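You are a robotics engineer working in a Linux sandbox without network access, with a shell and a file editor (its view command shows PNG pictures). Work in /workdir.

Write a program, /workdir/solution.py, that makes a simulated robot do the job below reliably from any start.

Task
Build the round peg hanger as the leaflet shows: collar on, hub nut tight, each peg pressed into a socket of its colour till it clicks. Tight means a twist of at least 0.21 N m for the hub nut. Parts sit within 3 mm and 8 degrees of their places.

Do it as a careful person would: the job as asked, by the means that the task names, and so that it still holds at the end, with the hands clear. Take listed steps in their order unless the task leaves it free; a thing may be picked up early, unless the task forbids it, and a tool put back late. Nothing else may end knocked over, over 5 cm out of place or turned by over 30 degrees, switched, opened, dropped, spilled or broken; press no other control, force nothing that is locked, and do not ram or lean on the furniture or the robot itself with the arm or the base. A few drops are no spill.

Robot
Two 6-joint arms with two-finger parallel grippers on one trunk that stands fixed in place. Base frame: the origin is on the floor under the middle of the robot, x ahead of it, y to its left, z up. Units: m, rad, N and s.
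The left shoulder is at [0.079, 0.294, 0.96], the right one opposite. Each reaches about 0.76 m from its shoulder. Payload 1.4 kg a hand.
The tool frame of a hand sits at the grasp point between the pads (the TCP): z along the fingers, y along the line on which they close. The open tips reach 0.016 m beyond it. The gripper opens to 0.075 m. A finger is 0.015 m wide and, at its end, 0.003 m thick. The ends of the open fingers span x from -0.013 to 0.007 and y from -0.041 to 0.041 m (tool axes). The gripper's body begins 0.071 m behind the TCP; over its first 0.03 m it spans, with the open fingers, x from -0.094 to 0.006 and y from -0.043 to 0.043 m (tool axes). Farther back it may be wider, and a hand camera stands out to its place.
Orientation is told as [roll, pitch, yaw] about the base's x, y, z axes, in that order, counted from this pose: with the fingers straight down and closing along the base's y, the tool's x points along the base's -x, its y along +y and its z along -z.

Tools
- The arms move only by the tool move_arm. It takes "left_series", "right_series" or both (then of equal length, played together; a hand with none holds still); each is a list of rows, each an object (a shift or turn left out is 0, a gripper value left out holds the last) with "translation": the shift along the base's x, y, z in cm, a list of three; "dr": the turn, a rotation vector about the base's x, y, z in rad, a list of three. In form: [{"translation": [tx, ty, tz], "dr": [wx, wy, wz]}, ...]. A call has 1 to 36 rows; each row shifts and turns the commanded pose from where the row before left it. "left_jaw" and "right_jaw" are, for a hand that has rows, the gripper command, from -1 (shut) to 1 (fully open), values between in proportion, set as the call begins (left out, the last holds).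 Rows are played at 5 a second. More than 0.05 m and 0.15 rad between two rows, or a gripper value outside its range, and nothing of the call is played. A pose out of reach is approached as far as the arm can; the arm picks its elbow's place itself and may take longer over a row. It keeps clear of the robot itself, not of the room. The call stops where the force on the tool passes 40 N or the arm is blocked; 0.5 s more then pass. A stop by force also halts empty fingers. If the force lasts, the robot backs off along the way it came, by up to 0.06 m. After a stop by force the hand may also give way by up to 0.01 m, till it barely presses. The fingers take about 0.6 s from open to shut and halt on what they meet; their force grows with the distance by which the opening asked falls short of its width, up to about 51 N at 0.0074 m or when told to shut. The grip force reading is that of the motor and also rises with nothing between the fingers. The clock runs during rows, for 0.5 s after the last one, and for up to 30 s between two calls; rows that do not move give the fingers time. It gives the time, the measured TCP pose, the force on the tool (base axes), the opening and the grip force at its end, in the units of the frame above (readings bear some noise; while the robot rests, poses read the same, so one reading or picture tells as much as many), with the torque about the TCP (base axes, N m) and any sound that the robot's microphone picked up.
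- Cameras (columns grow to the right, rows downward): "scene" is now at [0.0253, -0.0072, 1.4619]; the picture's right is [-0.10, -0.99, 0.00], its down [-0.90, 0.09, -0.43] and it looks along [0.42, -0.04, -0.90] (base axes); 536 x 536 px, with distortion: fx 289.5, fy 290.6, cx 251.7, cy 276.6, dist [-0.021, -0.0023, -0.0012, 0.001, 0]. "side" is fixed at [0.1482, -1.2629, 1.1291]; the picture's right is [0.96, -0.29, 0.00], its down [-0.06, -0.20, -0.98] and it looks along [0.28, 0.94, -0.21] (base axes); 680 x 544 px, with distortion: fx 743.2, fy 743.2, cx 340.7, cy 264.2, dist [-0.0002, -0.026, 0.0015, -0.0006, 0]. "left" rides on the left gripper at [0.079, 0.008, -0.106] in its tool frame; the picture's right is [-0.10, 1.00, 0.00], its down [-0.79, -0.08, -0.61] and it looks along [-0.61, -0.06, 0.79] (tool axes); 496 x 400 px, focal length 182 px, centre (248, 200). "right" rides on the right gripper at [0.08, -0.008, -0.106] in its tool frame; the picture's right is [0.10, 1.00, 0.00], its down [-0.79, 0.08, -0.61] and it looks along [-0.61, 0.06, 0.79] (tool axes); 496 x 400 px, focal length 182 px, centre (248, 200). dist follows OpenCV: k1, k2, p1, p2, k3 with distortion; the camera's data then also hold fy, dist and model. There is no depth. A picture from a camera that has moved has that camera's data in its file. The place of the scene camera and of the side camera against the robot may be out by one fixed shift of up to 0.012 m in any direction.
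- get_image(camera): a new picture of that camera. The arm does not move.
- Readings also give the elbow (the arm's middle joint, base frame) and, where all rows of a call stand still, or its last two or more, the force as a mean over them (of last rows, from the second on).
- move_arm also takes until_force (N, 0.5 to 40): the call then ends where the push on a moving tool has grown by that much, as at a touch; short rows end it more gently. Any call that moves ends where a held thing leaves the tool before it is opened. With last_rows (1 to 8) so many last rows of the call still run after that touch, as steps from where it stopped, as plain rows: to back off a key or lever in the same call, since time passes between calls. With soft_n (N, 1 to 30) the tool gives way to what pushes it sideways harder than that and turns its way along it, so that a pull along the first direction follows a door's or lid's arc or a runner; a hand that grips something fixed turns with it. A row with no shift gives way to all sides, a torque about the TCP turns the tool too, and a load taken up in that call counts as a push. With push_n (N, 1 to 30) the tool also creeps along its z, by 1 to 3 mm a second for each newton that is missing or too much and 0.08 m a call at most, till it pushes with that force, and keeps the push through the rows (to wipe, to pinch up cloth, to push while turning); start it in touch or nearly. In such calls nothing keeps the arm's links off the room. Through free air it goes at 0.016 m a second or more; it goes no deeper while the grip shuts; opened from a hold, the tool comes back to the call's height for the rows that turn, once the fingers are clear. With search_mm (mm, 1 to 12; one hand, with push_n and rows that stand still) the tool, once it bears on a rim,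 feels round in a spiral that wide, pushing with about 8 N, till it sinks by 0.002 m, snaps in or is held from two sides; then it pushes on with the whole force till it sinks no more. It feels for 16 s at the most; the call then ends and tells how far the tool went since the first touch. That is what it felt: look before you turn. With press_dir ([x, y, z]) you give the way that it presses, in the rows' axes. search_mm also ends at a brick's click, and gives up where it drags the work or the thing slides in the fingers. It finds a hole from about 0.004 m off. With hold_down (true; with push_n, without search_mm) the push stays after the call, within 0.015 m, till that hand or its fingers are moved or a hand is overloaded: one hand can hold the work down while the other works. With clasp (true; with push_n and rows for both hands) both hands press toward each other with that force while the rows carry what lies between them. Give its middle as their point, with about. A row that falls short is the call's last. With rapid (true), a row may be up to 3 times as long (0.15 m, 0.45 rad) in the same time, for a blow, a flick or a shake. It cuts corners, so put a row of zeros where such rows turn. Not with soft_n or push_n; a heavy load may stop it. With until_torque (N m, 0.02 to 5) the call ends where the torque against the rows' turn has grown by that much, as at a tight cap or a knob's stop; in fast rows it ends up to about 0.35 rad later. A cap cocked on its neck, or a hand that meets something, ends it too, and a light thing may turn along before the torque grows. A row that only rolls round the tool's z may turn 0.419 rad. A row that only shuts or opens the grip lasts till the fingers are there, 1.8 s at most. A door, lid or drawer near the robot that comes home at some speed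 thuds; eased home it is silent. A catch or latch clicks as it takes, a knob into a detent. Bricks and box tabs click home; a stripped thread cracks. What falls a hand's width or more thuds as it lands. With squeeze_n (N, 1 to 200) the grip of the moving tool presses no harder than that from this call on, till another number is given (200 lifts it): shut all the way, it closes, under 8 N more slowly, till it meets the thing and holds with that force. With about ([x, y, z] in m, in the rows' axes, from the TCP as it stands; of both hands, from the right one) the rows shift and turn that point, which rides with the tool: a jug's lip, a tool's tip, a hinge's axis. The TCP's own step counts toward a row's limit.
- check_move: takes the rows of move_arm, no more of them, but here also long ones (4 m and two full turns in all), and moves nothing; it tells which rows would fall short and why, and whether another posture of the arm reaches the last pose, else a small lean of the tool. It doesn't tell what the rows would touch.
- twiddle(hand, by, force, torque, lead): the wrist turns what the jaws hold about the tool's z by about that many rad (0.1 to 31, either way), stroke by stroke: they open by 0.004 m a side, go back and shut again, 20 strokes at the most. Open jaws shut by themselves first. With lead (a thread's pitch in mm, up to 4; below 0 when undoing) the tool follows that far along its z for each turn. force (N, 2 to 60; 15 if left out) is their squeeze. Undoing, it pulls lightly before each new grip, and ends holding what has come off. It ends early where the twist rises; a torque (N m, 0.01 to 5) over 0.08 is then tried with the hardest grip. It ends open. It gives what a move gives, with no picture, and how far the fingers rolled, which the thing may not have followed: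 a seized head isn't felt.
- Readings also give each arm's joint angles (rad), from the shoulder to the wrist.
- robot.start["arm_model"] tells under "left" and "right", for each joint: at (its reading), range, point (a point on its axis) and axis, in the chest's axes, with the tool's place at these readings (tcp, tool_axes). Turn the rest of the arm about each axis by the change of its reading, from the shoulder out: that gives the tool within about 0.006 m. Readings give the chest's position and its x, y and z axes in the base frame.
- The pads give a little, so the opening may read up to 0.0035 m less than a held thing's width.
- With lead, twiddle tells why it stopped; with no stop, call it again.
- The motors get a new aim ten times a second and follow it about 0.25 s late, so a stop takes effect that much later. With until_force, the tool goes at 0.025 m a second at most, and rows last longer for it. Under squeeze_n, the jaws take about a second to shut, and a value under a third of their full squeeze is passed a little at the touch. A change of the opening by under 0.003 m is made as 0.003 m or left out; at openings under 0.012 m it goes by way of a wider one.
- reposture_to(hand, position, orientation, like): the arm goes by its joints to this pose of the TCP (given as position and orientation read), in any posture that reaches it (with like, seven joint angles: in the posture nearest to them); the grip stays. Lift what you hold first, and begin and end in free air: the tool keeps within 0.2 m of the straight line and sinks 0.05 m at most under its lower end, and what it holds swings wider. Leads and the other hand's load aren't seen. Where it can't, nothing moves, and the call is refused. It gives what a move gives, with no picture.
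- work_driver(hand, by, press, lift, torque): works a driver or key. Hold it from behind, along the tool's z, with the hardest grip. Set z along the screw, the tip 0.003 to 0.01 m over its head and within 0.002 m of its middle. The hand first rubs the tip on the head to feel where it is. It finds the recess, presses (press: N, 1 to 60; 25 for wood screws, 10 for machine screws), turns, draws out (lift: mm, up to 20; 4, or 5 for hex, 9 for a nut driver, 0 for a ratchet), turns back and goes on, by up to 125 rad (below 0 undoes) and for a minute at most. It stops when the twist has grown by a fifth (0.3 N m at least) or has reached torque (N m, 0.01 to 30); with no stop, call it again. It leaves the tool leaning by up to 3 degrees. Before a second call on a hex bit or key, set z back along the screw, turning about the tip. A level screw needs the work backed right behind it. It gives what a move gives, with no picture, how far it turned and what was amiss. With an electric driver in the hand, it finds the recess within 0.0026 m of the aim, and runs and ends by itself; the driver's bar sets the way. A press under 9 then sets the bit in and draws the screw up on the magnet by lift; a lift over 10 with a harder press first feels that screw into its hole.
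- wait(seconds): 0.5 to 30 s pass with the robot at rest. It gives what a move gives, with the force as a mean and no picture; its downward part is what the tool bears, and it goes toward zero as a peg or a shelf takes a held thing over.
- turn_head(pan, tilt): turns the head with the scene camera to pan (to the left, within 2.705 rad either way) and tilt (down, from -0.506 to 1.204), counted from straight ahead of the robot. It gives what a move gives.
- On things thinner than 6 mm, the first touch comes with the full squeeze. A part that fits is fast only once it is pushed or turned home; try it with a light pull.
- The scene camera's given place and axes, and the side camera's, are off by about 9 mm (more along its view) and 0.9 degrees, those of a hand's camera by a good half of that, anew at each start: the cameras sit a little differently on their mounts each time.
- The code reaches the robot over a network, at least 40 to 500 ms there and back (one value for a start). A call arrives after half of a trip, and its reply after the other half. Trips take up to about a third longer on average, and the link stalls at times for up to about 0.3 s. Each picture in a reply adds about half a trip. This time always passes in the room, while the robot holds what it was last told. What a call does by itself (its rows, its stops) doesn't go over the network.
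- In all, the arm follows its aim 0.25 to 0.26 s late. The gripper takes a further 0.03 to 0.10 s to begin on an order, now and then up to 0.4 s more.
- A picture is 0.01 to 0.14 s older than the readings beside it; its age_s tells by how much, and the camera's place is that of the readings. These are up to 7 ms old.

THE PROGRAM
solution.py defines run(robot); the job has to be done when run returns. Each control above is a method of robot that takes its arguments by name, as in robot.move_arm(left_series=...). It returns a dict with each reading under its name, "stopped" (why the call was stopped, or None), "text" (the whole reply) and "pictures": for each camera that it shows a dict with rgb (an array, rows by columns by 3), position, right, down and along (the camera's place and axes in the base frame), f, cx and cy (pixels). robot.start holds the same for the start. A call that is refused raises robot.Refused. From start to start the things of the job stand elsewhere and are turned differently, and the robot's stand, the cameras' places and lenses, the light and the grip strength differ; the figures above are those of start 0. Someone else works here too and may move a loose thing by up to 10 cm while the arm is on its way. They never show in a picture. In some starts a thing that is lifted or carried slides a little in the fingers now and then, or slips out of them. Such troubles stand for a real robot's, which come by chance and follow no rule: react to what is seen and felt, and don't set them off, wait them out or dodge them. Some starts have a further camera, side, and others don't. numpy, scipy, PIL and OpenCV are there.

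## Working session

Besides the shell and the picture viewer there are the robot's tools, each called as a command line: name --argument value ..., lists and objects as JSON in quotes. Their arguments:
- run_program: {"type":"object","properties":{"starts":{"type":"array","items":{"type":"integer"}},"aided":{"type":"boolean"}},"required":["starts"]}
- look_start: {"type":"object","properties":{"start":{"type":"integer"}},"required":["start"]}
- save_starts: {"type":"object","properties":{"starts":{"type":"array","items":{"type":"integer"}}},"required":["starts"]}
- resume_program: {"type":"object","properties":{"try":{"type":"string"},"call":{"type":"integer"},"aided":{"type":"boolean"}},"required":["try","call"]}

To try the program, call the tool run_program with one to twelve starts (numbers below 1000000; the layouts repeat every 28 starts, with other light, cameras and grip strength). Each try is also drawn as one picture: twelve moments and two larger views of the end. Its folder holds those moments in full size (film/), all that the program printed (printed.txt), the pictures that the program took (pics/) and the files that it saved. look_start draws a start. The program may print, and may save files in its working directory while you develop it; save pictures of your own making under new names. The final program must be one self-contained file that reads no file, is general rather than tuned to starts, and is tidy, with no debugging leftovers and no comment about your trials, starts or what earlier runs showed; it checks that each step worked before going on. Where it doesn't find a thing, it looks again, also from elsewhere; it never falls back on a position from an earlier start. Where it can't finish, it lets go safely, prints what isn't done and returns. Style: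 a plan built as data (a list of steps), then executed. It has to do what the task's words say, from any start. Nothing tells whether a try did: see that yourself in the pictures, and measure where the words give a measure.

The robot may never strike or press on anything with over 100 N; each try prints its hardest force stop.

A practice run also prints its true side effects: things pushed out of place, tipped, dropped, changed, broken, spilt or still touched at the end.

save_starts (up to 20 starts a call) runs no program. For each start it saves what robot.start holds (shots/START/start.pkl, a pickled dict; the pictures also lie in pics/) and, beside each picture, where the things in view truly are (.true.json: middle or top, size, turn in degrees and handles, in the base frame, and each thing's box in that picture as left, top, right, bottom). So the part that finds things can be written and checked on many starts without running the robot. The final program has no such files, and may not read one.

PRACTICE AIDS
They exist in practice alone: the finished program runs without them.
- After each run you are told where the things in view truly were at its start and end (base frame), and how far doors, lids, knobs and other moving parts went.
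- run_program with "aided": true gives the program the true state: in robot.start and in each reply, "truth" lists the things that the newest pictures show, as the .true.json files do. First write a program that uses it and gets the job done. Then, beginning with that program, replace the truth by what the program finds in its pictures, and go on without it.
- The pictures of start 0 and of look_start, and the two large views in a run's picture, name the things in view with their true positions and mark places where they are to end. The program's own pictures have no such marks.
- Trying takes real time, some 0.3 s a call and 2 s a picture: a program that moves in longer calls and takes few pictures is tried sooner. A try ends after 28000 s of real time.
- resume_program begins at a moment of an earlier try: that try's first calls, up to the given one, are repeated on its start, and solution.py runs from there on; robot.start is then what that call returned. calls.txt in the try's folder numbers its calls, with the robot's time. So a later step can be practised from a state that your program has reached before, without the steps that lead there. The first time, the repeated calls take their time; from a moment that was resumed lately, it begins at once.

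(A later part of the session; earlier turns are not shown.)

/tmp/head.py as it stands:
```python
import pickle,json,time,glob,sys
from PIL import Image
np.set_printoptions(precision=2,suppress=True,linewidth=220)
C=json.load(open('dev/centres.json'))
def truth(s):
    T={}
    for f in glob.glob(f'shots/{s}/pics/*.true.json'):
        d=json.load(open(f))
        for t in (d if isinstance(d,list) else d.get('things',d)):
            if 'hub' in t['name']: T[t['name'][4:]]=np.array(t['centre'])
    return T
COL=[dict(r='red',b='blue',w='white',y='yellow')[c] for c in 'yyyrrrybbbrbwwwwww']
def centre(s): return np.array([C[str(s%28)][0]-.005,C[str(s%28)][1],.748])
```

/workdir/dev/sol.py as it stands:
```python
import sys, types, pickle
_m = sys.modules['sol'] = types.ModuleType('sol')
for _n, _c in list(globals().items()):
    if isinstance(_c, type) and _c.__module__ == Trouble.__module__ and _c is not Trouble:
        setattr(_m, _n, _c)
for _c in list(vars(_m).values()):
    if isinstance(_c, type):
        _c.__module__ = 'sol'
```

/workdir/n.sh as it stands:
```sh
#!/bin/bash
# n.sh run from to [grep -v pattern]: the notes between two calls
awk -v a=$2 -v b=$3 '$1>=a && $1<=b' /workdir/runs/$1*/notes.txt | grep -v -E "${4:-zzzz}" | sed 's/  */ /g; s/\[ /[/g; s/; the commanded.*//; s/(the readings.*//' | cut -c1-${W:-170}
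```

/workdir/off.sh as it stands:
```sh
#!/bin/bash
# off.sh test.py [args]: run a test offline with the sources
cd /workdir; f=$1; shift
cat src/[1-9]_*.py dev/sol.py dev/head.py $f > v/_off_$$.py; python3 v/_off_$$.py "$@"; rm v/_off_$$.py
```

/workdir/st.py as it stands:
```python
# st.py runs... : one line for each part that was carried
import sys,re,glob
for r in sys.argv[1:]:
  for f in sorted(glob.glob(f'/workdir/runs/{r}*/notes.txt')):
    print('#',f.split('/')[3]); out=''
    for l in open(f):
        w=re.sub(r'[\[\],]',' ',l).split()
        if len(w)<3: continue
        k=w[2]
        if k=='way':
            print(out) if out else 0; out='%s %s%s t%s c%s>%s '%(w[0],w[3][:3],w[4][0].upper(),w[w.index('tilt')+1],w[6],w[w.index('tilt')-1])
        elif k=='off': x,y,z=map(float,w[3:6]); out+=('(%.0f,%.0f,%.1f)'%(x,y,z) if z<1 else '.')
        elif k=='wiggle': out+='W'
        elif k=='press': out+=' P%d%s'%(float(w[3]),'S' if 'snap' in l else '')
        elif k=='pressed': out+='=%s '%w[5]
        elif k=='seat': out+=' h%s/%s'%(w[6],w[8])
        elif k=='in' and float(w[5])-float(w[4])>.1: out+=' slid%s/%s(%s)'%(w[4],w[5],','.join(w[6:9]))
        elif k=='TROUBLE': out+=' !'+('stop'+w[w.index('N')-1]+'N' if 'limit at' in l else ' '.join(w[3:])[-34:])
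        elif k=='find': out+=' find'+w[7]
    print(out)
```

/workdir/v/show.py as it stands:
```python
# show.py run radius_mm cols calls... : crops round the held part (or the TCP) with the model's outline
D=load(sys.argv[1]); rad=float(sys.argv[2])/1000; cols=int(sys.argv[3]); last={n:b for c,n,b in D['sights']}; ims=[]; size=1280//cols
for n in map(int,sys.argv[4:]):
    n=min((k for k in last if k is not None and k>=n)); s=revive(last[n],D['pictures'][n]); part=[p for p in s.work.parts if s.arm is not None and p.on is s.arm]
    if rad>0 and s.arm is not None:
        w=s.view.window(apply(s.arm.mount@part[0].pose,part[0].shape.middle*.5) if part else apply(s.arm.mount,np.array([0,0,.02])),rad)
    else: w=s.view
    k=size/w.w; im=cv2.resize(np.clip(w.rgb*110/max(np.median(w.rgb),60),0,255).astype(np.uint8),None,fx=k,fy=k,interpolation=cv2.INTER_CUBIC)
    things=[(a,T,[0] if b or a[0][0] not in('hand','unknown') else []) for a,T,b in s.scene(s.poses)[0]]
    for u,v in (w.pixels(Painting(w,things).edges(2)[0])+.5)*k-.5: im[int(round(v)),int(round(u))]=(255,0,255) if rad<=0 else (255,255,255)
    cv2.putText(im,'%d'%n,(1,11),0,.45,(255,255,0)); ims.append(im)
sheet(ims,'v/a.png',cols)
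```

run_program --starts '[168,172,175,216,385,413,221,191,205,210]' --aided true

```text
start 168: the program ran to its end; ended at 1084 s after 727 calls; force stops 0; side effects: none; picture: runs/025_start168/film.png
truly, at the start (base frame, m): hub collar middle [0.459, 0.07, 0.756], turned 108.0 degrees; hub nut middle [0.595, -0.477, 0.756], turned 36.0 degrees; hanger peg middle [0.465, 0.122, 0.785], turned -90.0 degrees; hanger peg middle [0.465, -0.377, 0.785], turned -90.0 degrees; hanger peg middle [0.545, 0.232, 0.785], turned -90.0 degrees; hanger peg middle [0.465, 0.177, 0.785], turned -90.0 degrees; hanger peg middle [0.465, -0.432, 0.785], turned -90.0 degrees; hanger peg middle [0.545, 0.122, 0.785], turned -90.0 degrees; hanger peg middle [0.465, 0.232, 0.785], turned -90.0 degrees; hanger peg middle [0.465, -0.322, 0.785], turned -90.0 degrees; hanger peg middle [0.545, -0.377, 0.785], turned -90.0 degrees; hanger peg middle [0.545, 0.177, 0.785], turned -90.0 degrees; hanger peg middle [0.545, -0.432, 0.785], turned -90.0 degrees; hanger peg middle [0.545, -0.322, 0.785], turned -90.0 degrees; large hanger peg middle [0.625, 0.122, 0.792], turned -90.0 degrees; large hanger peg middle [0.625, 0.177, 0.792], turned -90.0 degrees
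truly, at the end (base frame, m): hub collar middle [0.53, -0.107, 0.768], turned 23.0 degrees; hub nut middle [0.531, -0.107, 0.784], turned 31.0 degrees; hanger peg middle [0.658, -0.121, 0.789], turned -96.0 degrees; hanger peg middle [0.479, 0.01, 0.789], turned -96.0 degrees; hanger peg middle [0.427, -0.031, 0.789], turned -98.0 degrees; hanger peg middle [0.517, -0.235, 0.789], turned -95.0 degrees; hanger peg middle [0.413, -0.159, 0.789], turned -97.0 degrees; hanger peg middle [0.606, -0.004, 0.789], turned -96.0 degrees; hanger peg middle [0.403, -0.093, 0.789], turned -96.0 degrees; hanger peg middle [0.582, -0.225, 0.789], turned -96.0 degrees; hanger peg middle [0.634, -0.183, 0.789], turned -96.0 degrees; hanger peg middle [0.545, 0.02, 0.789], turned -97.0 degrees; hanger peg middle [0.648, -0.056, 0.789], turned -96.0 degrees; hanger peg middle [0.455, -0.21, 0.789], turned -97.0 degrees; large hanger peg middle [0.538, -0.04, 0.797], turned -96.0 degrees; large hanger peg middle [0.468, -0.135, 0.797], turned -96.0 degrees
The hanger is built.
calls 727 sim s 1083.4 real s 2121

start 172: the program ran to its end; ended at 1196 s after 660 calls; force stops 1, the hardest at 46 N; side effects: none; picture: runs/025_start172/film.png
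truly, at the start (base frame, m): hub collar middle [0.428, 0.168, 0.756], turned -90.0 degrees; hub nut middle [0.42, -0.286, 0.756], turned -115.0 degrees; hanger peg middle [0.465, 0.222, 0.785], turned -90.0 degrees; hanger peg middle [0.465, -0.277, 0.785], turned -90.0 degrees; hanger peg middle [0.545, 0.332, 0.785], turned -90.0 degrees; hanger peg middle [0.465, 0.277, 0.785], turned -90.0 degrees; hanger peg middle [0.465, -0.332, 0.785], turned -90.0 degrees; hanger peg middle [0.545, 0.222, 0.785], turned -90.0 degrees; hanger peg middle [0.465, 0.332, 0.785], turned -90.0 degrees; hanger peg middle [0.465, -0.222, 0.785], turned -90.0 degrees; hanger peg middle [0.545, -0.277, 0.785], turned -90.0 degrees; hanger peg middle [0.545, 0.277, 0.785], turned -90.0 degrees; hanger peg middle [0.545, -0.332, 0.785], turned -90.0 degrees; hanger peg middle [0.545, -0.222, 0.785], turned -90.0 degrees; large hanger peg middle [0.625, 0.222, 0.792], turned -90.0 degrees; large hanger peg middle [0.625, 0.277, 0.792], turned -90.0 degrees
truly, at the end (base frame, m): hub collar middle [0.521, 0.001, 0.768], turned -109.0 degrees; hub nut middle [0.521, 0.001, 0.784], turned -78.0 degrees; hanger peg middle [0.387, 0.003, 0.794], turned -91.0 degrees; hanger peg middle [0.465, -0.277, 0.785], turned -90.0 degrees; hanger peg middle [0.545, 0.332, 0.785], turned -90.0 degrees; hanger peg middle [0.522, 0.129, 0.789], turned -90.0 degrees; hanger peg middle [0.465, -0.332, 0.785], turned -90.0 degrees; hanger peg middle [0.545, 0.222, 0.785], turned -90.0 degrees; hanger peg middle [0.52, -0.127, 0.789], turned -91.0 degrees; hanger peg middle [0.465, -0.222, 0.785], turned -90.0 degrees; hanger peg middle [0.545, -0.277, 0.785], turned -90.0 degrees; hanger peg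 middle [0.649, 0.0, 0.789], turned -89.0 degrees; hanger peg middle [0.545, -0.332, 0.785], turned -90.0 degrees; hanger peg middle [0.545, -0.222, 0.785], turned -90.0 degrees; large hanger peg middle [0.58, 0.034, 0.797], turned -90.0 degrees; large hanger peg middle [0.522, 0.069, 0.797], turned -91.0 degrees
Not done: red peg 4, yellow peg 1, yellow peg 2, yellow peg 3, yellow peg 4, blue peg 1, blue peg 2, blue peg 3, blue peg 4, hands clear
calls 660 sim s 1195.4 real s 2104

start 175: the program ran to its end; ended at 1040 s after 730 calls; force stops 1, the hardest at 40 N; side effects: none; picture: runs/025_start175/film.png
truly, at the start (base frame, m): hub collar middle [0.278, 0.168, 0.756], turned -90.0 degrees; hub nut middle [0.527, -0.396, 0.754], turned -3.0 degrees; hanger peg middle [0.315, 0.222, 0.785], turned -90.0 degrees; hanger peg middle [0.315, -0.277, 0.785], turned -90.0 degrees; hanger peg middle [0.395, 0.332, 0.785], turned -90.0 degrees; hanger peg middle [0.315, 0.277, 0.785], turned -90.0 degrees; hanger peg middle [0.315, -0.332, 0.785], turned -90.0 degrees; hanger peg middle [0.395, 0.222, 0.785], turned -90.0 degrees; hanger peg middle [0.315, 0.332, 0.785], turned -90.0 degrees; hanger peg middle [0.315, -0.222, 0.785], turned -90.0 degrees; hanger peg middle [0.395, -0.277, 0.785], turned -90.0 degrees; hanger peg middle [0.395, 0.277, 0.785], turned -90.0 degrees; hanger peg middle [0.395, -0.332, 0.785], turned -90.0 degrees; hanger peg middle [0.395, -0.222, 0.785], turned -90.0 degrees; large hanger peg middle [0.475, 0.222, 0.792], turned -90.0 degrees; large hanger peg middle [0.475, 0.277, 0.792], turned -90.0 degrees
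truly, at the end (base frame, m): hub collar middle [0.352, -0.068, 0.768], turned -103.0 degrees; hub nut middle [0.352, -0.068, 0.784], turned -8.0 degrees; hanger peg middle [0.278, -0.173, 0.789], turned -125.0 degrees; hanger peg middle [0.225, -0.056, 0.789], turned -125.0 degrees; hanger peg middle [0.299, 0.049, 0.789], turned -126.0 degrees; hanger peg middle [0.248, 0.006, 0.789], turned -125.0 degrees; hanger peg middle [0.48, -0.08, 0.789], turned -126.0 degrees; hanger peg middle [0.469, -0.015, 0.789], turned -126.0 degrees; hanger peg middle [0.427, 0.036, 0.789], turned -126.0 degrees; hanger peg middle [0.34, -0.195, 0.789], turned -126.0 degrees; hanger peg middle [0.236, -0.122, 0.79], turned -126.0 degrees; hanger peg middle [0.457, -0.142, 0.789], turned -126.0 degrees; hanger peg middle [0.365, 0.059, 0.789], turned -126.0 degrees; hanger peg middle [0.406, -0.185, 0.789], turned -126.0 degrees; large hanger peg middle [0.42, -0.075, 0.797], turned -126.0 degrees; large hanger peg middle [0.392, -0.013, 0.797], turned -126.0 degrees
The hanger is built.
calls 730 sim s 1040.2 real s 1983

start 216: the program ran to its end; ended at 1033 s after 743 calls; force stops 0; side effects: none; picture: runs/025_start216/film.png
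truly, at the start (base frame, m): hub collar middle [0.378, 0.218, 0.756], turned -90.0 degrees; hub nut middle [0.49, -0.341, 0.751], turned -135.0 degrees; hanger peg middle [0.415, 0.272, 0.785], turned -90.0 degrees; hanger peg middle [0.415, -0.227, 0.785], turned -90.0 degrees; hanger peg middle [0.495, 0.382, 0.785], turned -90.0 degrees; hanger peg middle [0.415, 0.327, 0.785], turned -90.0 degrees; hanger peg middle [0.415, -0.282, 0.785], turned -90.0 degrees; hanger peg middle [0.495, 0.272, 0.785], turned -90.0 degrees; hanger peg middle [0.415, 0.382, 0.785], turned -90.0 degrees; hanger peg middle [0.415, -0.172, 0.785], turned -90.0 degrees; hanger peg middle [0.495, -0.227, 0.785], turned -90.0 degrees; hanger peg middle [0.495, 0.327, 0.785], turned -90.0 degrees; hanger peg middle [0.495, -0.282, 0.785], turned -90.0 degrees; hanger peg middle [0.495, -0.172, 0.785], turned -90.0 degrees; large hanger peg middle [0.575, 0.272, 0.792], turned -90.0 degrees; large hanger peg middle [0.575, 0.327, 0.792], turned -90.0 degrees
truly, at the end (base frame, m): hub collar middle [0.482, 0.05, 0.768], turned -92.0 degrees; hub nut middle [0.482, 0.05, 0.784], turned 120.0 degrees; hanger peg middle [0.485, 0.178, 0.789], turned -92.0 degrees; hanger peg middle [0.544, -0.062, 0.789], turned -91.0 degrees; hanger peg middle [0.592, -0.016, 0.789], turned -90.0 degrees; hanger peg middle [0.354, 0.053, 0.789], turned -91.0 degrees; hanger peg middle [0.37, -0.012, 0.789], turned -91.0 degrees; hanger peg middle [0.548, 0.159, 0.789], turned -91.0 degrees; hanger peg middle [0.48, -0.078, 0.789], turned -92.0 degrees; hanger peg middle [0.594, 0.112, 0.789], turned -91.0 degrees; hanger peg middle [0.416, -0.059, 0.789], turned -91.0 degrees; hanger peg middle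 [0.61, 0.047, 0.789], turned -91.0 degrees; hanger peg middle [0.421, 0.162, 0.789], turned -92.0 degrees; hanger peg middle [0.373, 0.116, 0.789], turned -91.0 degrees; large hanger peg middle [0.484, 0.118, 0.797], turned -92.0 degrees; large hanger peg middle [0.542, 0.083, 0.797], turned -91.0 degrees
The hanger is built.
calls 743 sim s 1033.1 real s 2024

start 385: the program ran to its end; ended at 239 s after 107 calls; force stops 0; side effects: none; picture: runs/025_start385/film.png
truly, at the start (base frame, m): hub collar middle [0.228, 0.018, 0.756], turned -90.0 degrees; hub nut middle [0.181, -0.353, 0.752], turned -88.0 degrees; hanger peg middle [0.265, 0.072, 0.785], turned -90.0 degrees; hanger peg middle [0.265, -0.427, 0.785], turned -90.0 degrees; hanger peg middle [0.345, 0.182, 0.785], turned -90.0 degrees; hanger peg middle [0.265, 0.127, 0.785], turned -90.0 degrees; hanger peg middle [0.265, -0.482, 0.785], turned -90.0 degrees; hanger peg middle [0.345, 0.072, 0.785], turned -90.0 degrees; hanger peg middle [0.265, 0.182, 0.785], turned -90.0 degrees; hanger peg middle [0.265, -0.372, 0.785], turned -90.0 degrees; hanger peg middle [0.345, -0.427, 0.785], turned -90.0 degrees; hanger peg middle [0.345, 0.127, 0.785], turned -90.0 degrees; hanger peg middle [0.345, -0.482, 0.785], turned -90.0 degrees; hanger peg middle [0.345, -0.372, 0.785], turned -90.0 degrees; large hanger peg middle [0.425, 0.072, 0.792], turned -90.0 degrees; large hanger peg middle [0.425, 0.127, 0.792], turned -90.0 degrees
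truly, at the end (base frame, m): hub collar middle [0.339, -0.151, 0.768], turned -130.0 degrees; hub nut middle [0.181, -0.353, 0.752], turned -88.0 degrees; hanger peg middle [0.265, 0.072, 0.785], turned -90.0 degrees; hanger peg middle [0.265, -0.427, 0.785], turned -90.0 degrees; hanger peg middle [0.345, 0.182, 0.785], turned -90.0 degrees; hanger peg middle [0.265, 0.127, 0.785], turned -90.0 degrees; hanger peg middle [0.265, -0.482, 0.785], turned -90.0 degrees; hanger peg middle [0.345, 0.072, 0.785], turned -90.0 degrees; hanger peg middle [0.265, 0.182, 0.785], turned -90.0 degrees; hanger peg middle [0.265, -0.372, 0.785], turned -90.0 degrees; hanger peg middle [0.345, -0.427, 0.785], turned -90.0 degrees; hanger peg middle [0.345, 0.127, 0.785], turned -90.0 degrees; hanger peg middle [0.345, -0.482, 0.785], turned -90.0 degrees; hanger peg middle [0.345, -0.372, 0.785], turned -90.0 degrees; large hanger peg middle [0.425, 0.072, 0.792], turned -90.0 degrees; large hanger peg middle [0.425, 0.127, 0.792], turned -90.0 degrees
Not done: hub nut on, hub nut tight, white peg 1, white peg 2, white peg 3, white peg 4, white peg 5, white peg 6, red peg 1, red peg 2, red peg 3, red peg 4, yellow peg 1, yellow peg 2, yellow peg 3, yellow peg 4, blue peg 1, blue peg 2, blue peg 3, blue peg 4, hands clear
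calls 107 sim s 238.9 real s 316

start 413: the program ran to its end; ended at 1073 s after 710 calls; force stops 2, the hardest at 40 N; side effects: none; picture: runs/025_start413/film.png
truly, at the start (base frame, m): hub collar middle [0.228, 0.018, 0.756], turned -90.0 degrees; hub nut middle [0.181, -0.353, 0.752], turned -88.0 degrees; hanger peg middle [0.265, 0.072, 0.785], turned -90.0 degrees; hanger peg middle [0.265, -0.427, 0.785], turned -90.0 degrees; hanger peg middle [0.345, 0.182, 0.785], turned -90.0 degrees; hanger peg middle [0.265, 0.127, 0.785], turned -90.0 degrees; hanger peg middle [0.265, -0.482, 0.785], turned -90.0 degrees; hanger peg middle [0.345, 0.072, 0.785], turned -90.0 degrees; hanger peg middle [0.265, 0.182, 0.785], turned -90.0 degrees; hanger peg middle [0.265, -0.372, 0.785], turned -90.0 degrees; hanger peg middle [0.345, -0.427, 0.785], turned -90.0 degrees; hanger peg middle [0.345, 0.127, 0.785], turned -90.0 degrees; hanger peg middle [0.345, -0.482, 0.785], turned -90.0 degrees; hanger peg middle [0.345, -0.372, 0.785], turned -90.0 degrees; large hanger peg middle [0.425, 0.072, 0.792], turned -90.0 degrees; large hanger peg middle [0.425, 0.127, 0.792], turned -90.0 degrees
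truly, at the end (base frame, m): hub collar middle [0.339, -0.151, 0.768], turned 49.0 degrees; hub nut middle [0.339, -0.151, 0.784], turned 170.0 degrees; hanger peg middle [0.211, -0.149, 0.789], turned -91.0 degrees; hanger peg middle [0.277, -0.039, 0.789], turned -92.0 degrees; hanger peg middle [0.405, -0.042, 0.789], turned -91.0 degrees; hanger peg middle [0.336, -0.279, 0.789], turned -91.0 degrees; hanger peg middle [0.451, -0.09, 0.789], turned -91.0 degrees; hanger peg middle [0.448, -0.218, 0.789], turned -92.0 degrees; hanger peg middle [0.342, -0.023, 0.789], turned -91.0 degrees; hanger peg middle [0.227, -0.213, 0.789], turned -91.0 degrees; hanger peg middle [0.23, -0.085, 0.789], turned -92.0 degrees; hanger peg middle [0.467, -0.154, 0.789], turned -91.0 degrees; hanger peg middle [0.4, -0.264, 0.789], turned -90.0 degrees; hanger peg middle [0.273, -0.26, 0.789], turned -91.0 degrees; large hanger peg middle [0.397, -0.187, 0.797], turned -91.0 degrees; large hanger peg middle [0.34, -0.083, 0.797], turned -92.0 degrees
The hanger is built.
calls 710 sim s 1072.8 real s 2019

start 221: the program ran to its end; ended at 1049 s after 710 calls; force stops 2, the hardest at 41 N; side effects: none; picture: runs/025_start221/film.png
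truly, at the start (base frame, m): hub collar middle [0.278, 0.018, 0.756], turned -90.0 degrees; hub nut middle [0.229, -0.327, 0.751], turned -77.0 degrees; hanger peg middle [0.315, 0.072, 0.785], turned -90.0 degrees; hanger peg middle [0.315, -0.427, 0.785], turned -90.0 degrees; hanger peg middle [0.395, 0.182, 0.785], turned -90.0 degrees; hanger peg middle [0.315, 0.127, 0.785], turned -90.0 degrees; hanger peg middle [0.315, -0.482, 0.785], turned -90.0 degrees; hanger peg middle [0.395, 0.072, 0.785], turned -90.0 degrees; hanger peg middle [0.315, 0.182, 0.785], turned -90.0 degrees; hanger peg middle [0.315, -0.372, 0.785], turned -90.0 degrees; hanger peg middle [0.395, -0.427, 0.785], turned -90.0 degrees; hanger peg middle [0.395, 0.127, 0.785], turned -90.0 degrees; hanger peg middle [0.395, -0.482, 0.785], turned -90.0 degrees; hanger peg middle [0.395, -0.372, 0.785], turned -90.0 degrees; large hanger peg middle [0.475, 0.072, 0.792], turned -90.0 degrees; large hanger peg middle [0.475, 0.127, 0.792], turned -90.0 degrees
truly, at the end (base frame, m): hub collar middle [0.386, -0.15, 0.768], turned 47.0 degrees; hub nut middle [0.386, -0.15, 0.784], turned 127.0 degrees; hanger peg middle [0.258, -0.147, 0.789], turned -91.0 degrees; hanger peg middle [0.324, -0.038, 0.789], turned -90.0 degrees; hanger peg middle [0.452, -0.04, 0.789], turned -92.0 degrees; hanger peg middle [0.382, -0.278, 0.789], turned -91.0 degrees; hanger peg middle [0.498, -0.089, 0.789], turned -91.0 degrees; hanger peg middle [0.495, -0.217, 0.789], turned -91.0 degrees; hanger peg middle [0.389, -0.022, 0.789], turned -92.0 degrees; hanger peg middle [0.273, -0.212, 0.789], turned -91.0 degrees; hanger peg middle [0.319, -0.259, 0.79], turned -91.0 degrees; hanger peg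 middle [0.513, -0.153, 0.789], turned -92.0 degrees; hanger peg middle [0.447, -0.262, 0.789], turned -90.0 degrees; hanger peg middle [0.276, -0.084, 0.789], turned -91.0 degrees; large hanger peg middle [0.444, -0.185, 0.797], turned -91.0 degrees; large hanger peg middle [0.387, -0.082, 0.797], turned -92.0 degrees
The hanger is built.
calls 710 sim s 1048.6 real s 1913

start 191: the program ran to its end; ended at 1123 s after 816 calls; force stops 1, the hardest at 50 N; side effects: none; picture: runs/025_start191/film.png
truly, at the start (base frame, m): hub collar middle [0.544, 0.079, 0.756], turned -65.0 degrees; hub nut middle [0.462, -0.472, 0.756], turned 2.0 degrees; hanger peg middle [0.465, 0.122, 0.785], turned -90.0 degrees; hanger peg middle [0.465, -0.377, 0.785], turned -90.0 degrees; hanger peg middle [0.545, 0.232, 0.785], turned -90.0 degrees; hanger peg middle [0.465, 0.177, 0.785], turned -90.0 degrees; hanger peg middle [0.465, -0.432, 0.785], turned -90.0 degrees; hanger peg middle [0.545, 0.122, 0.785], turned -90.0 degrees; hanger peg middle [0.465, 0.232, 0.785], turned -90.0 degrees; hanger peg middle [0.465, -0.322, 0.785], turned -90.0 degrees; hanger peg middle [0.545, -0.377, 0.785], turned -90.0 degrees; hanger peg middle [0.545, 0.177, 0.785], turned -90.0 degrees; hanger peg middle [0.545, -0.432, 0.785], turned -90.0 degrees; hanger peg middle [0.545, -0.322, 0.785], turned -90.0 degrees; large hanger peg middle [0.625, 0.122, 0.792], turned -90.0 degrees; large hanger peg middle [0.625, 0.177, 0.792], turned -90.0 degrees
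truly, at the end (base frame, m): hub collar middle [0.531, -0.106, 0.768], turned -46.0 degrees; hub nut middle [0.531, -0.105, 0.784], turned -139.0 degrees; hanger peg middle [0.659, -0.105, 0.789], turned -90.0 degrees; hanger peg middle [0.421, -0.17, 0.789], turned -90.0 degrees; hanger peg middle [0.595, 0.006, 0.789], turned -90.0 degrees; hanger peg middle [0.532, -0.233, 0.789], turned -90.0 degrees; hanger peg middle [0.467, 0.005, 0.789], turned -90.0 degrees; hanger peg middle [0.42, -0.042, 0.789], turned -91.0 degrees; hanger peg middle [0.531, 0.023, 0.789], turned -90.0 degrees; hanger peg middle [0.596, -0.216, 0.789], turned -90.0 degrees; hanger peg middle [0.642, -0.169, 0.789], turned -90.0 degrees; hanger peg middle [0.403, -0.106, 0.789], turned -91.0 degrees; hanger peg middle [0.642, -0.041, 0.789], turned -90.0 degrees; hanger peg middle [0.468, -0.216, 0.789], turned -90.0 degrees; large hanger peg middle [0.473, -0.139, 0.797], turned -90.0 degrees; large hanger peg middle [0.472, -0.071, 0.797], turned -90.0 degrees
The hanger is built.
calls 816 sim s 1123.3 real s 2394

start 205: the program ran to its end; ended at 953 s after 716 calls; force stops 0; side effects: none; picture: runs/025_start205/film.png
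truly, at the start (base frame, m): hub collar middle [0.574, 0.171, 0.756], turned -157.0 degrees; hub nut middle [0.32, -0.296, 0.754], turned -92.0 degrees; hanger peg middle [0.415, 0.222, 0.785], turned -90.0 degrees; hanger peg middle [0.415, -0.277, 0.785], turned -90.0 degrees; hanger peg middle [0.495, 0.332, 0.785], turned -90.0 degrees; hanger peg middle [0.415, 0.277, 0.785], turned -90.0 degrees; hanger peg middle [0.415, -0.332, 0.785], turned -90.0 degrees; hanger peg middle [0.495, 0.222, 0.785], turned -90.0 degrees; hanger peg middle [0.415, 0.332, 0.785], turned -90.0 degrees; hanger peg middle [0.415, -0.222, 0.785], turned -90.0 degrees; hanger peg middle [0.495, -0.277, 0.785], turned -90.0 degrees; hanger peg middle [0.495, 0.277, 0.785], turned -90.0 degrees; hanger peg middle [0.495, -0.332, 0.785], turned -90.0 degrees; hanger peg middle [0.495, -0.222, 0.785], turned -90.0 degrees; large hanger peg middle [0.575, 0.222, 0.792], turned -90.0 degrees; large hanger peg middle [0.575, 0.277, 0.792], turned -90.0 degrees
truly, at the end (base frame, m): hub collar middle [0.467, 0.005, 0.768], turned 54.0 degrees; hub nut middle [0.467, 0.005, 0.784], turned 24.0 degrees; hanger peg middle [0.486, 0.131, 0.789], turned -99.0 degrees; hanger peg middle [0.514, -0.114, 0.789], turned -98.0 degrees; hanger peg middle [0.547, 0.105, 0.789], turned -98.0 degrees; hanger peg middle [0.341, 0.024, 0.789], turned -99.0 degrees; hanger peg middle [0.587, 0.051, 0.79], turned -98.0 degrees; hanger peg middle [0.367, 0.085, 0.789], turned -98.0 degrees; hanger peg middle [0.448, -0.122, 0.789], turned -99.0 degrees; hanger peg middle [0.421, 0.124, 0.789], turned -98.0 degrees; hanger peg middle [0.567, -0.075, 0.789], turned -99.0 degrees; hanger peg middle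 [0.594, -0.014, 0.789], turned -99.0 degrees; hanger peg middle [0.348, -0.042, 0.789], turned -98.0 degrees; hanger peg middle [0.387, -0.095, 0.789], turned -99.0 degrees; large hanger peg middle [0.477, 0.072, 0.797], turned -99.0 degrees; large hanger peg middle [0.404, -0.02, 0.797], turned -99.0 degrees
The hanger is built.
calls 716 sim s 953.3 real s 1822

start 210: the program ran to its end; ended at 1003 s after 694 calls; force stops 2, the hardest at 56 N; side effects: none; picture: runs/025_start210/film.png
truly, at the start (base frame, m): hub collar middle [0.215, 0.125, 0.756], turned 95.0 degrees; hub nut middle [0.288, -0.439, 0.752], turned -163.0 degrees; hanger peg middle [0.265, 0.172, 0.785], turned -90.0 degrees; hanger peg middle [0.265, -0.327, 0.785], turned -90.0 degrees; hanger peg middle [0.345, 0.282, 0.785], turned -90.0 degrees; hanger peg middle [0.265, 0.227, 0.785], turned -90.0 degrees; hanger peg middle [0.265, -0.382, 0.785], turned -90.0 degrees; hanger peg middle [0.345, 0.172, 0.785], turned -90.0 degrees; hanger peg middle [0.265, 0.282, 0.785], turned -90.0 degrees; hanger peg middle [0.265, -0.272, 0.785], turned -90.0 degrees; hanger peg middle [0.345, -0.327, 0.785], turned -90.0 degrees; hanger peg middle [0.345, 0.227, 0.785], turned -90.0 degrees; hanger peg middle [0.345, -0.382, 0.785], turned -90.0 degrees; hanger peg middle [0.345, -0.272, 0.785], turned -90.0 degrees; large hanger peg middle [0.425, 0.172, 0.792], turned -90.0 degrees; large hanger peg middle [0.425, 0.227, 0.792], turned -90.0 degrees
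truly, at the end (base frame, m): hub collar middle [0.323, -0.048, 0.768], turned -133.0 degrees; hub nut middle [0.323, -0.048, 0.784], turned -83.0 degrees; hanger peg middle [0.324, -0.176, 0.789], turned -90.0 degrees; hanger peg middle [0.259, 0.062, 0.789], turned -90.0 degrees; hanger peg middle [0.212, 0.015, 0.789], turned 90.0 degrees; hanger peg middle [0.323, 0.08, 0.789], turned -90.0 degrees; hanger peg middle [0.388, -0.159, 0.789], turned -90.0 degrees; hanger peg middle [0.387, 0.063, 0.789], turned -90.0 degrees; hanger peg middle [0.195, -0.049, 0.789], turned -90.0 degrees; hanger peg middle [0.213, -0.112, 0.789], turned -89.0 degrees; hanger peg middle [0.26, -0.159, 0.789], turned -90.0 degrees; hanger peg middle [0.451, -0.048, 0.789], turned -91.0 degrees; hanger peg middle [0.434, 0.016, 0.789], turned -89.0 degrees; hanger peg middle [0.434, -0.112, 0.789], turned -90.0 degrees; large hanger peg middle [0.264, -0.014, 0.799], turned -82.0 degrees; large hanger peg middle [0.382, -0.014, 0.797], turned -91.0 degrees
The hanger is built.
calls 694 sim s 1002.9 real s 1766
```

```bash
cd /workdir; python3 st.py 025_start172 | cut -c1-260; python3 st.py 025_start210 | cut -c1-260 | head -12; ./n.sh 025_start385 0 400 "look\|head" | grep -A25 "hub nut on" | cut -c1-150
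```

```text
# 025_start172
 find0.79 find0.84
15 colL t25 c1.7>0 .(-0,0,-0.9)W(0,-0,-5.2) P3(0,-0,-31.8)=-0.3  h-0.8/0.50 find0.92 find0.94
48 nutR t30 c1.0>1 ...(-1,-0,-0.5)W(1,2,-2.6)W(1,2,-9.2) P3(2,2,-9.2)=-0.7  h-0.2/0.61
261 whiR t40 c0.5>19 .(-0,0,-0.6) P14(2,1,-7.9)=2.1  P20S h2.4/0.51
287 whiL t35 c0.5>14 ...(0,-0,-0.7) P14S h1.2/0.46
314 whiL t30 c0.1>15 .(-0,-0,-1.5) P14S h0.4/0.41
338 whiR t30 c0.4>18 .(1,0,-0.8) P14S h2.8/0.45
360 whiR t30 c0.1>16 (-2,-2,-1.0)(1,0,0.1)(1,2,0.1)...(1,0,-0.8) P14S h3.2/0.54
392 whiL t30 c0.4>17 .(-1,0,-1.1) P14S h3.2/0.48
416 redL t50 c1.4>2 ..(-1,0,0.7).(-1,1,0.0) P14S h-0.8/0.35
445 redL t20 c0.0>5 ....(-1,1,-1.0) P14S h-0.4/0.73
473 redL t55 c0.6>11 (-2,2,0.4)(-1,2,0.4).(2,-2,0.9)(2,-1,0.9).....(-0,-2,0.8)(-1,-1,0.5).(-1,-1,-0.3) P14S h-0.4/0.76
520 redL t20 c0.0>8 ..(1,-1,0.5) P14(2,-1,0.3)=10.3  slid0.61/0.74(-8.3,8.2,70.).(1,-0,0.4)W(2,-0,0.6) P14(2,-0,0.4)=10.4  slid0.54/0.78(-10.8,11.6,65.)(0,1,0.8).(-2,3,-6.1) P14(-3,4,-6.7)=3.3  P20(1,-1,-6.8)=3.2  !stop46N h5.6/0.18 h1.2/0.31 find0.52 find0.45
612 redL t45 c48.8>None  !red part is no longer where it was h10.4/0.14 find0.49 find0.35 find0.44 find0.49 find0.43 find0.17 find0.30 find0.32 find0.60 find0.42 !can bring the red part to its seat !can bring the red part to its seat !can bring the red part to
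# 025_start210
 find0.81 find0.84
16 colR t20 c1.5>0 ..(0,-0,-4.6) P3(-0,1,-31.6)=-0.1  h-0.8/0.51 find0.15 find0.78 find0.66
50 nutR t10 c2.9>None  find0.94 find0.95
77 nutR t0 c0.6>1  !nut part is no longer where it was h2.6/0.05 find0.94 find0.93
92 nutR t0 c0.3>1 ...(-1,-1,-5.7) P3(-0,-0,-8.0)=0.5  h-0.6/0.74
234 whiL t25 c0.3>19 ..(0,-0,-0.6) P14S h0.8/0.67
258 whiL t20 c0.0>14 ..(0,-1,-0.8) P14S h1.2/0.45
282 whiR t10 c0.3>15 .....(2,1,-1.1) P14S h3.6/0.61
313 whiR t10 c0.0>18 ....(1,0,-1.3) P14S h3.2/0.40
340 whiR t5 c0.2>17 ....(1,1,-1.4) P14S h2.4/0.57
367 whiL t5 c0.5>16 ..(-2,0,-0.9) P14S h2.0/0.66
 42 91 == hub nut on
 44 95 head [429 236] [539 391] wheel [1. -0.7 -0.4]
 46 102 look 0 [330 0] [408 0] jump [2.6 0.2 -1.3] wheel [1. -0.7 -0.4]
 46 102 find nut [-148. -204.] fit 0.83 [-157.8 -202.2 4.5] axis [-84.1 0. 54. ]
 48 111 look 0 [115 770] [146 923] jump [0.9 2.8 0.5] wheel [0.3 -0.1 -3.2]
 48 111 find nut [-148. -204.] fit 0.83 [-158.1 -202.5 4.5] axis [-84.1 0. 54. ] two
 48 111 way nut right cost 13.9 [-151.4 -202.5 0.2] to bench None tilt 80 hold [6.9 0. 12.2]
 50 122 look 0 [118 39] [142 57] jump [-2.3 -2.2 0.5] wheel [-0.3 -0.3 -4.5]
 50 122 again fit 1.00 [0. 0. 0.]
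 52 126 look 0 [135 0] [159 0] jump [-0.5 1.1 1.8] wheel [-0.3 -0.3 -4.5]
 52 126 again fit 1.00 [0. 0. 0.]
 54 129 nudge [-0.6 -7.1 -19.2] -> [3.9 -6.3 -19.7]
 54 129 TROUBLE something keeps the right hand from its place
 57 136 way nut right cost 16.3 [-151.4 -202.5 0.2] to bench None tilt 80 hold [6.9 0. 12.2]
 59 141 look 0 [116 32] [134 45] jump [0.7 -0.8 -1.3] wheel [-0.5 -0.1 -5.3]
 59 141 again fit 1.00 [0. 0. 0.]
 61 144 look 0 [139 0] [162 0] jump [-0.6 0.8 0.6] wheel [-0.5 -0.1 -5.3]
 61 144 again fit 1.00 [0. 0. 0.]
 63 147 nudge [0.1 -2.5 -14.3] -> [1.9 -3.5 -13.6]
 63 147 TROUBLE something keeps the right hand from its place
 66 154 way nut right cost 18.7 [-151.4 -202.5 0.2] to bench None tilt 80 hold [6.9 0. 12.2]
 68 160 look 0 [114 39] [140 52] jump [0.1 -0.8 -1.1] wheel [-0.8 -0.2 -7. ]
 68 160 again fit 1.00 [0. 0. 0.]
 70 163 look 0 [139 0] [155 0] jump [0.7 0.4 0.2] wheel [-0.8 -0.2 -7. ]
 70 163 again fit 1.00 [0. 0. 0.]
 72 166 nudge [1.2 -2.8 -13.2] -> [1.2 -2.6 -13.2]
```

```bash
cd /workdir && ./n.sh 025_start172 520 600 "xxx" | cut -c1-140
```

```text
520 826 look 0 [334 235] [459 363] jump [0.8 0.5 -2. ] wheel [-16. -2.2 -6. ]
520 826 seat red 11 high -0.4 fit 0.76
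520 826 == red peg 4
520 826 way red left cost 0.0 [-75. 222. 12.] to wheel 8 tilt 20 hold [-2.8 0. 47. ]
522 830 look 0 [561 429] [610 584] jump [7.1 -2.7 7.9] wheel [-16.2 -1.8 -4.4]
524 833 look 0 [708 328] [785 463] jump [0.4 0.3 1. ] wheel [-16.7 -2.3 -5.4]
526 836 nudge [0.3 1.4 -2.3] -> [0.4 0.4 0.3]
528 837 look 0 [649 300] [696 421] jump [-0. 2.4 0.5] wheel [-16.5 -2.1 -3.3]
528 837 grip width 12.7 [1.2 -1.3 -0.3 -1.8 2. -19.3]
531 843 look 0 [678 314] [983 462] jump [-4.5 1.9 -3.3] wheel [-16.2 -2.3 -3.1]
533 846 look 0 [646 335] [844 491] jump [-1.5 -0.2 0. ] wheel [-16.4 -2.2 -3.3]
533 846 in hand 0.68 0.77 [-10.2 8.3 135. ]
535 848 look 0 [660 334] [810 492] jump [0.2 -0.2 0.1] wheel [-16.6 -2.3 -4.8]
535 848 off [2.3 -1.4 3.9] lean [-0.1 0.1]
537 850 look 0 [627 321] [816 485] jump [-0.1 0.2 -0.5] wheel [-16.5 -2.2 -3.5]
537 850 off [1.5 -1.2 3.8] lean [0.1 -0. ]
539 852 look 0 [615 326] [798 490] jump [0.1 0.2 1. ] wheel [-16.4 -2.2 -3.1]
539 852 off [1.4 -0.7 0.5] lean [0.3 -0.1]
541 856 press 14.0 [-1.6, 2.3, 6.3]
542 856 look 0 [641 329] [798 484] jump [0.8 1.1 0.2] wheel [-16.6 -2.2 -5. ]
542 856 off [1.8 -1.3 0.3] lean [-0.8 0.3]
542 856 pressed [1.8 -1.3 10.3]
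544 857 look 0 [653 323] [823 482] jump [-1.2 -1.3 -2.1] wheel [-16.5 -2.3 -3.9]
544 857 in hand 0.61 0.74 [-8.3 8.2 70. ]
546 859 look 0 [654 322] [824 492] jump [0. -0.3 1.3] wheel [-16.5 -2.5 -4.8]
546 859 off [2.8 -2.3 7. ] lean [-0.5 0.2]
548 862 look 0 [629 310] [807 474] jump [0.3 0.1 0.2] wheel [-16.5 -2.3 -5. ]
548 862 off [1.1 -0.3 0.4] lean [0. -0.3]
548 862 wiggle
550 867 look 0 [647 326] [800 494] jump [1.1 2. -0.7] wheel [-16.6 -2.3 -4.6]
550 867 off [2.4 -0. 0.6] lean [-0.3 0.3]
552 871 press 14.0 [1.4, -1.7, 6.4]
553 871 look 0 [629 335] [808 489] jump [0.8 0.5 1.1] wheel [-16.6 -2.2 -4.6]
553 871 off [2.3 -0.2 0.4] lean [-0.9 0. ]
553 871 pressed [2.3 -0.2 10.4]
555 872 look 0 [631 315] [828 479] jump [-1.7 -2.6 -0.9] wheel [-16.4 -2.3 -3.7]
555 872 in hand 0.54 0.78 [-10.8 11.6 65. ]
557 875 look 0 [675 284] [860 444] jump [1. 2.8 -1.1] wheel [-16.5 -2.1 -5. ]
557 875 off [0.3 1.1 0.8] lean [0.7 0.1]
559 876 look 0 [664 302] [849 448] jump [-0. -0.1 0.2] wheel [-16.5 -2. -4.1]
559 876 off [1.1 -0.8 3.6] lean [0.4 0.8]
561 879 look 0 [646 275] [823 416] jump [0.2 -0.2 0.9] wheel [-16.5 -2.1 -4. ]
561 879 off [-2.5 2.9 -6.1] lean [1.4 -0.3]
563 882 press 14.0 [-0.7, 1.0, 3.4]
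564 882 look 0 [622 267] [792 421] jump [-0.7 -0.4 0.4] wheel [-16.6 -2.1 -4.6]
564 882 off [-2.6 3.5 -6.7] lean [0.2 -1.1]
564 882 pressed [-2.6 3.5 3.3]
566 886 press 20.0 [-0.6, -1.4, 3.7]
567 886 look 0 [623 267] [785 424] jump [0. -1.3 -0.3] wheel [-16.5 -2.1 -4.9]
567 886 off [1.1 -1.2 -6.8] lean [-0.2 0.1]
567 886 pressed [1.1 -1.2 3.2]
569 889 reply move_arm {'stopped in row 8 (left hand)': 'the force on the tool passed its limit at 46 N 
569 889 TROUBLE stopped in row 8 (left hand): the force on the tool passed its limit at 46 N 
579 904 look 0 [276 348] [315 474] jump [1.5 -1. 1.8] wheel [-18.2 0.1 -6. ]
579 904 seat red 8 high 5.6 fit 0.18
582 917 look 0 [186 564] [186 765] jump [1. 1.9 2.5] wheel [-19. 0.6 -11.9]
582 917 seat red 8 high 1.2 fit 0.31
584 924 look 0 [404 95] [481 128] jump [1.6 -0.4 -2. ] wheel [-18.6 0.6 -9.1]
584 924 find red [-180. 52.] fit 0.52 [-126.8 -13.6 6.2] axis [76. -64.8 -4.9]
586 928 look 0 [404 276] [440 375] jump [-2.9 2.6 0.1] wheel [-18.9 0.7 -11.3]
586 928 find red [-126.8 -13.6] fit 0.45 [-135.1 -21.7 9.8] axis [-30.3 90.6 29.5]
588 938 look 0 [257 659] [273 802] jump [-0.2 1.8 -0.5] wheel [-19.1 2.9 -10.2]
588 938 find red [-126.8 -13.6] fit 0.36 [-147.2 -24.8 26. ] axis [2.5 -100. 0. ] two
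591 953 look 0 [356 344] [368 503] jump [-1.2 -4.7 -0.2] wheel [-19.3 0. -11.9]
591 953 find red [152. 48.] fit 0.44 [158.5 -121.7 5.8] axis [-17.8 -98.3 5. ]
594 965 look 0 [401 423] [423 541] jump [-3.4 -7.5 0.6] wheel [-19.3 0.7 -9.9]
594 965 find red [152. 48.] fit 0.45 [149. -129.9 13.8] axis [2.5 -100. -0.1] two
596 972 head [399 87] [511 184] wheel [-19.3 0.4 -11.7]
598 978 look 0 [431 279] [504 408] jump [3. 5.8 -1.4] wheel [-17.9 0.1 -13.9]
598 978 find red [-124. 4.] fit 0.49 [-133.5 24.8 9.8] axis [-33.8 -92.9 14.9]
600 988 look 0 [267 639] [284 800] jump [-0.5 -4.5 -0.9] wheel [-19.1 -1.9 -11.4]
600 988 find red [-124. 4.] fit 0.41 [-140.9 19.2 14.4] axis [17.4 98.5 0. ] two
```

```bash
cd /workdir && cat v/tr.py; ./off.sh v/show.py 025_start172 45 4 528 534 538 542 546 550 556 560
```

```text
# tr.py thr runs: truth against belief for held parts (mm, bench axes | true tilt/believed tilt); prints carries whose error passes thr
thr=float(sys.argv[1]); allE=[]
for r in sys.argv[2:]:
  for d in sorted(glob.glob(f'runs/{r}*')):
    D=load(d+'/log.pkl'); L=int(d.split('start')[1]); last={n:b for c,n,b in D['sights'] if n is not None}; cur=None; print('#',d); rows={}
    for n,b in last.items():
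        if n not in D.get('truth',{}): continue
        s=pickle.loads(b); part=[p for p in s.work.parts if p.on is s.arm and s.arm is not None]
        if not part or not s.sound(.5,.3): continue
        p=part[0]; sh=SHAPES[p.kind]; T=shift(centre(L))@inv(s.poses[0])@s.arm.mount@p.pose
        mid=apply(T,[0,0,(sh.top-STEM)/2 if isinstance(sh,Peg) else .008]); t=min(D['truth'][n],key=lambda t:norm(np.array(t['centre'])-mid)); e=(np.array(t['centre'])-mid)*1000
        if norm(e)>25: continue
        rows.setdefault((s.work.parts.index(p),p.kind),[]).append((n,*e,t['tilt'],np.degrees(lean(T))))
    for (k,kind),R in rows.items():
        R=np.array(R); i=min(1,len(R)-1); allE.append(R[i,1:])
        if max(norm(R[i,1:4]),abs(R[i,4]-R[i,5]))>thr: print(int(R[0,0]),kind[:3],*['(%.0f %.0f %.0f|%.0f/%.0f)'%tuple(R[j,1:]) for j in (0,1,2,3,5) if j<len(R)])
    del D
allE=np.array(allE); print(len(allE),'median',np.median(allE,0),'mad',1.48*np.median(np.abs(allE-np.median(allE,0)),0))
```

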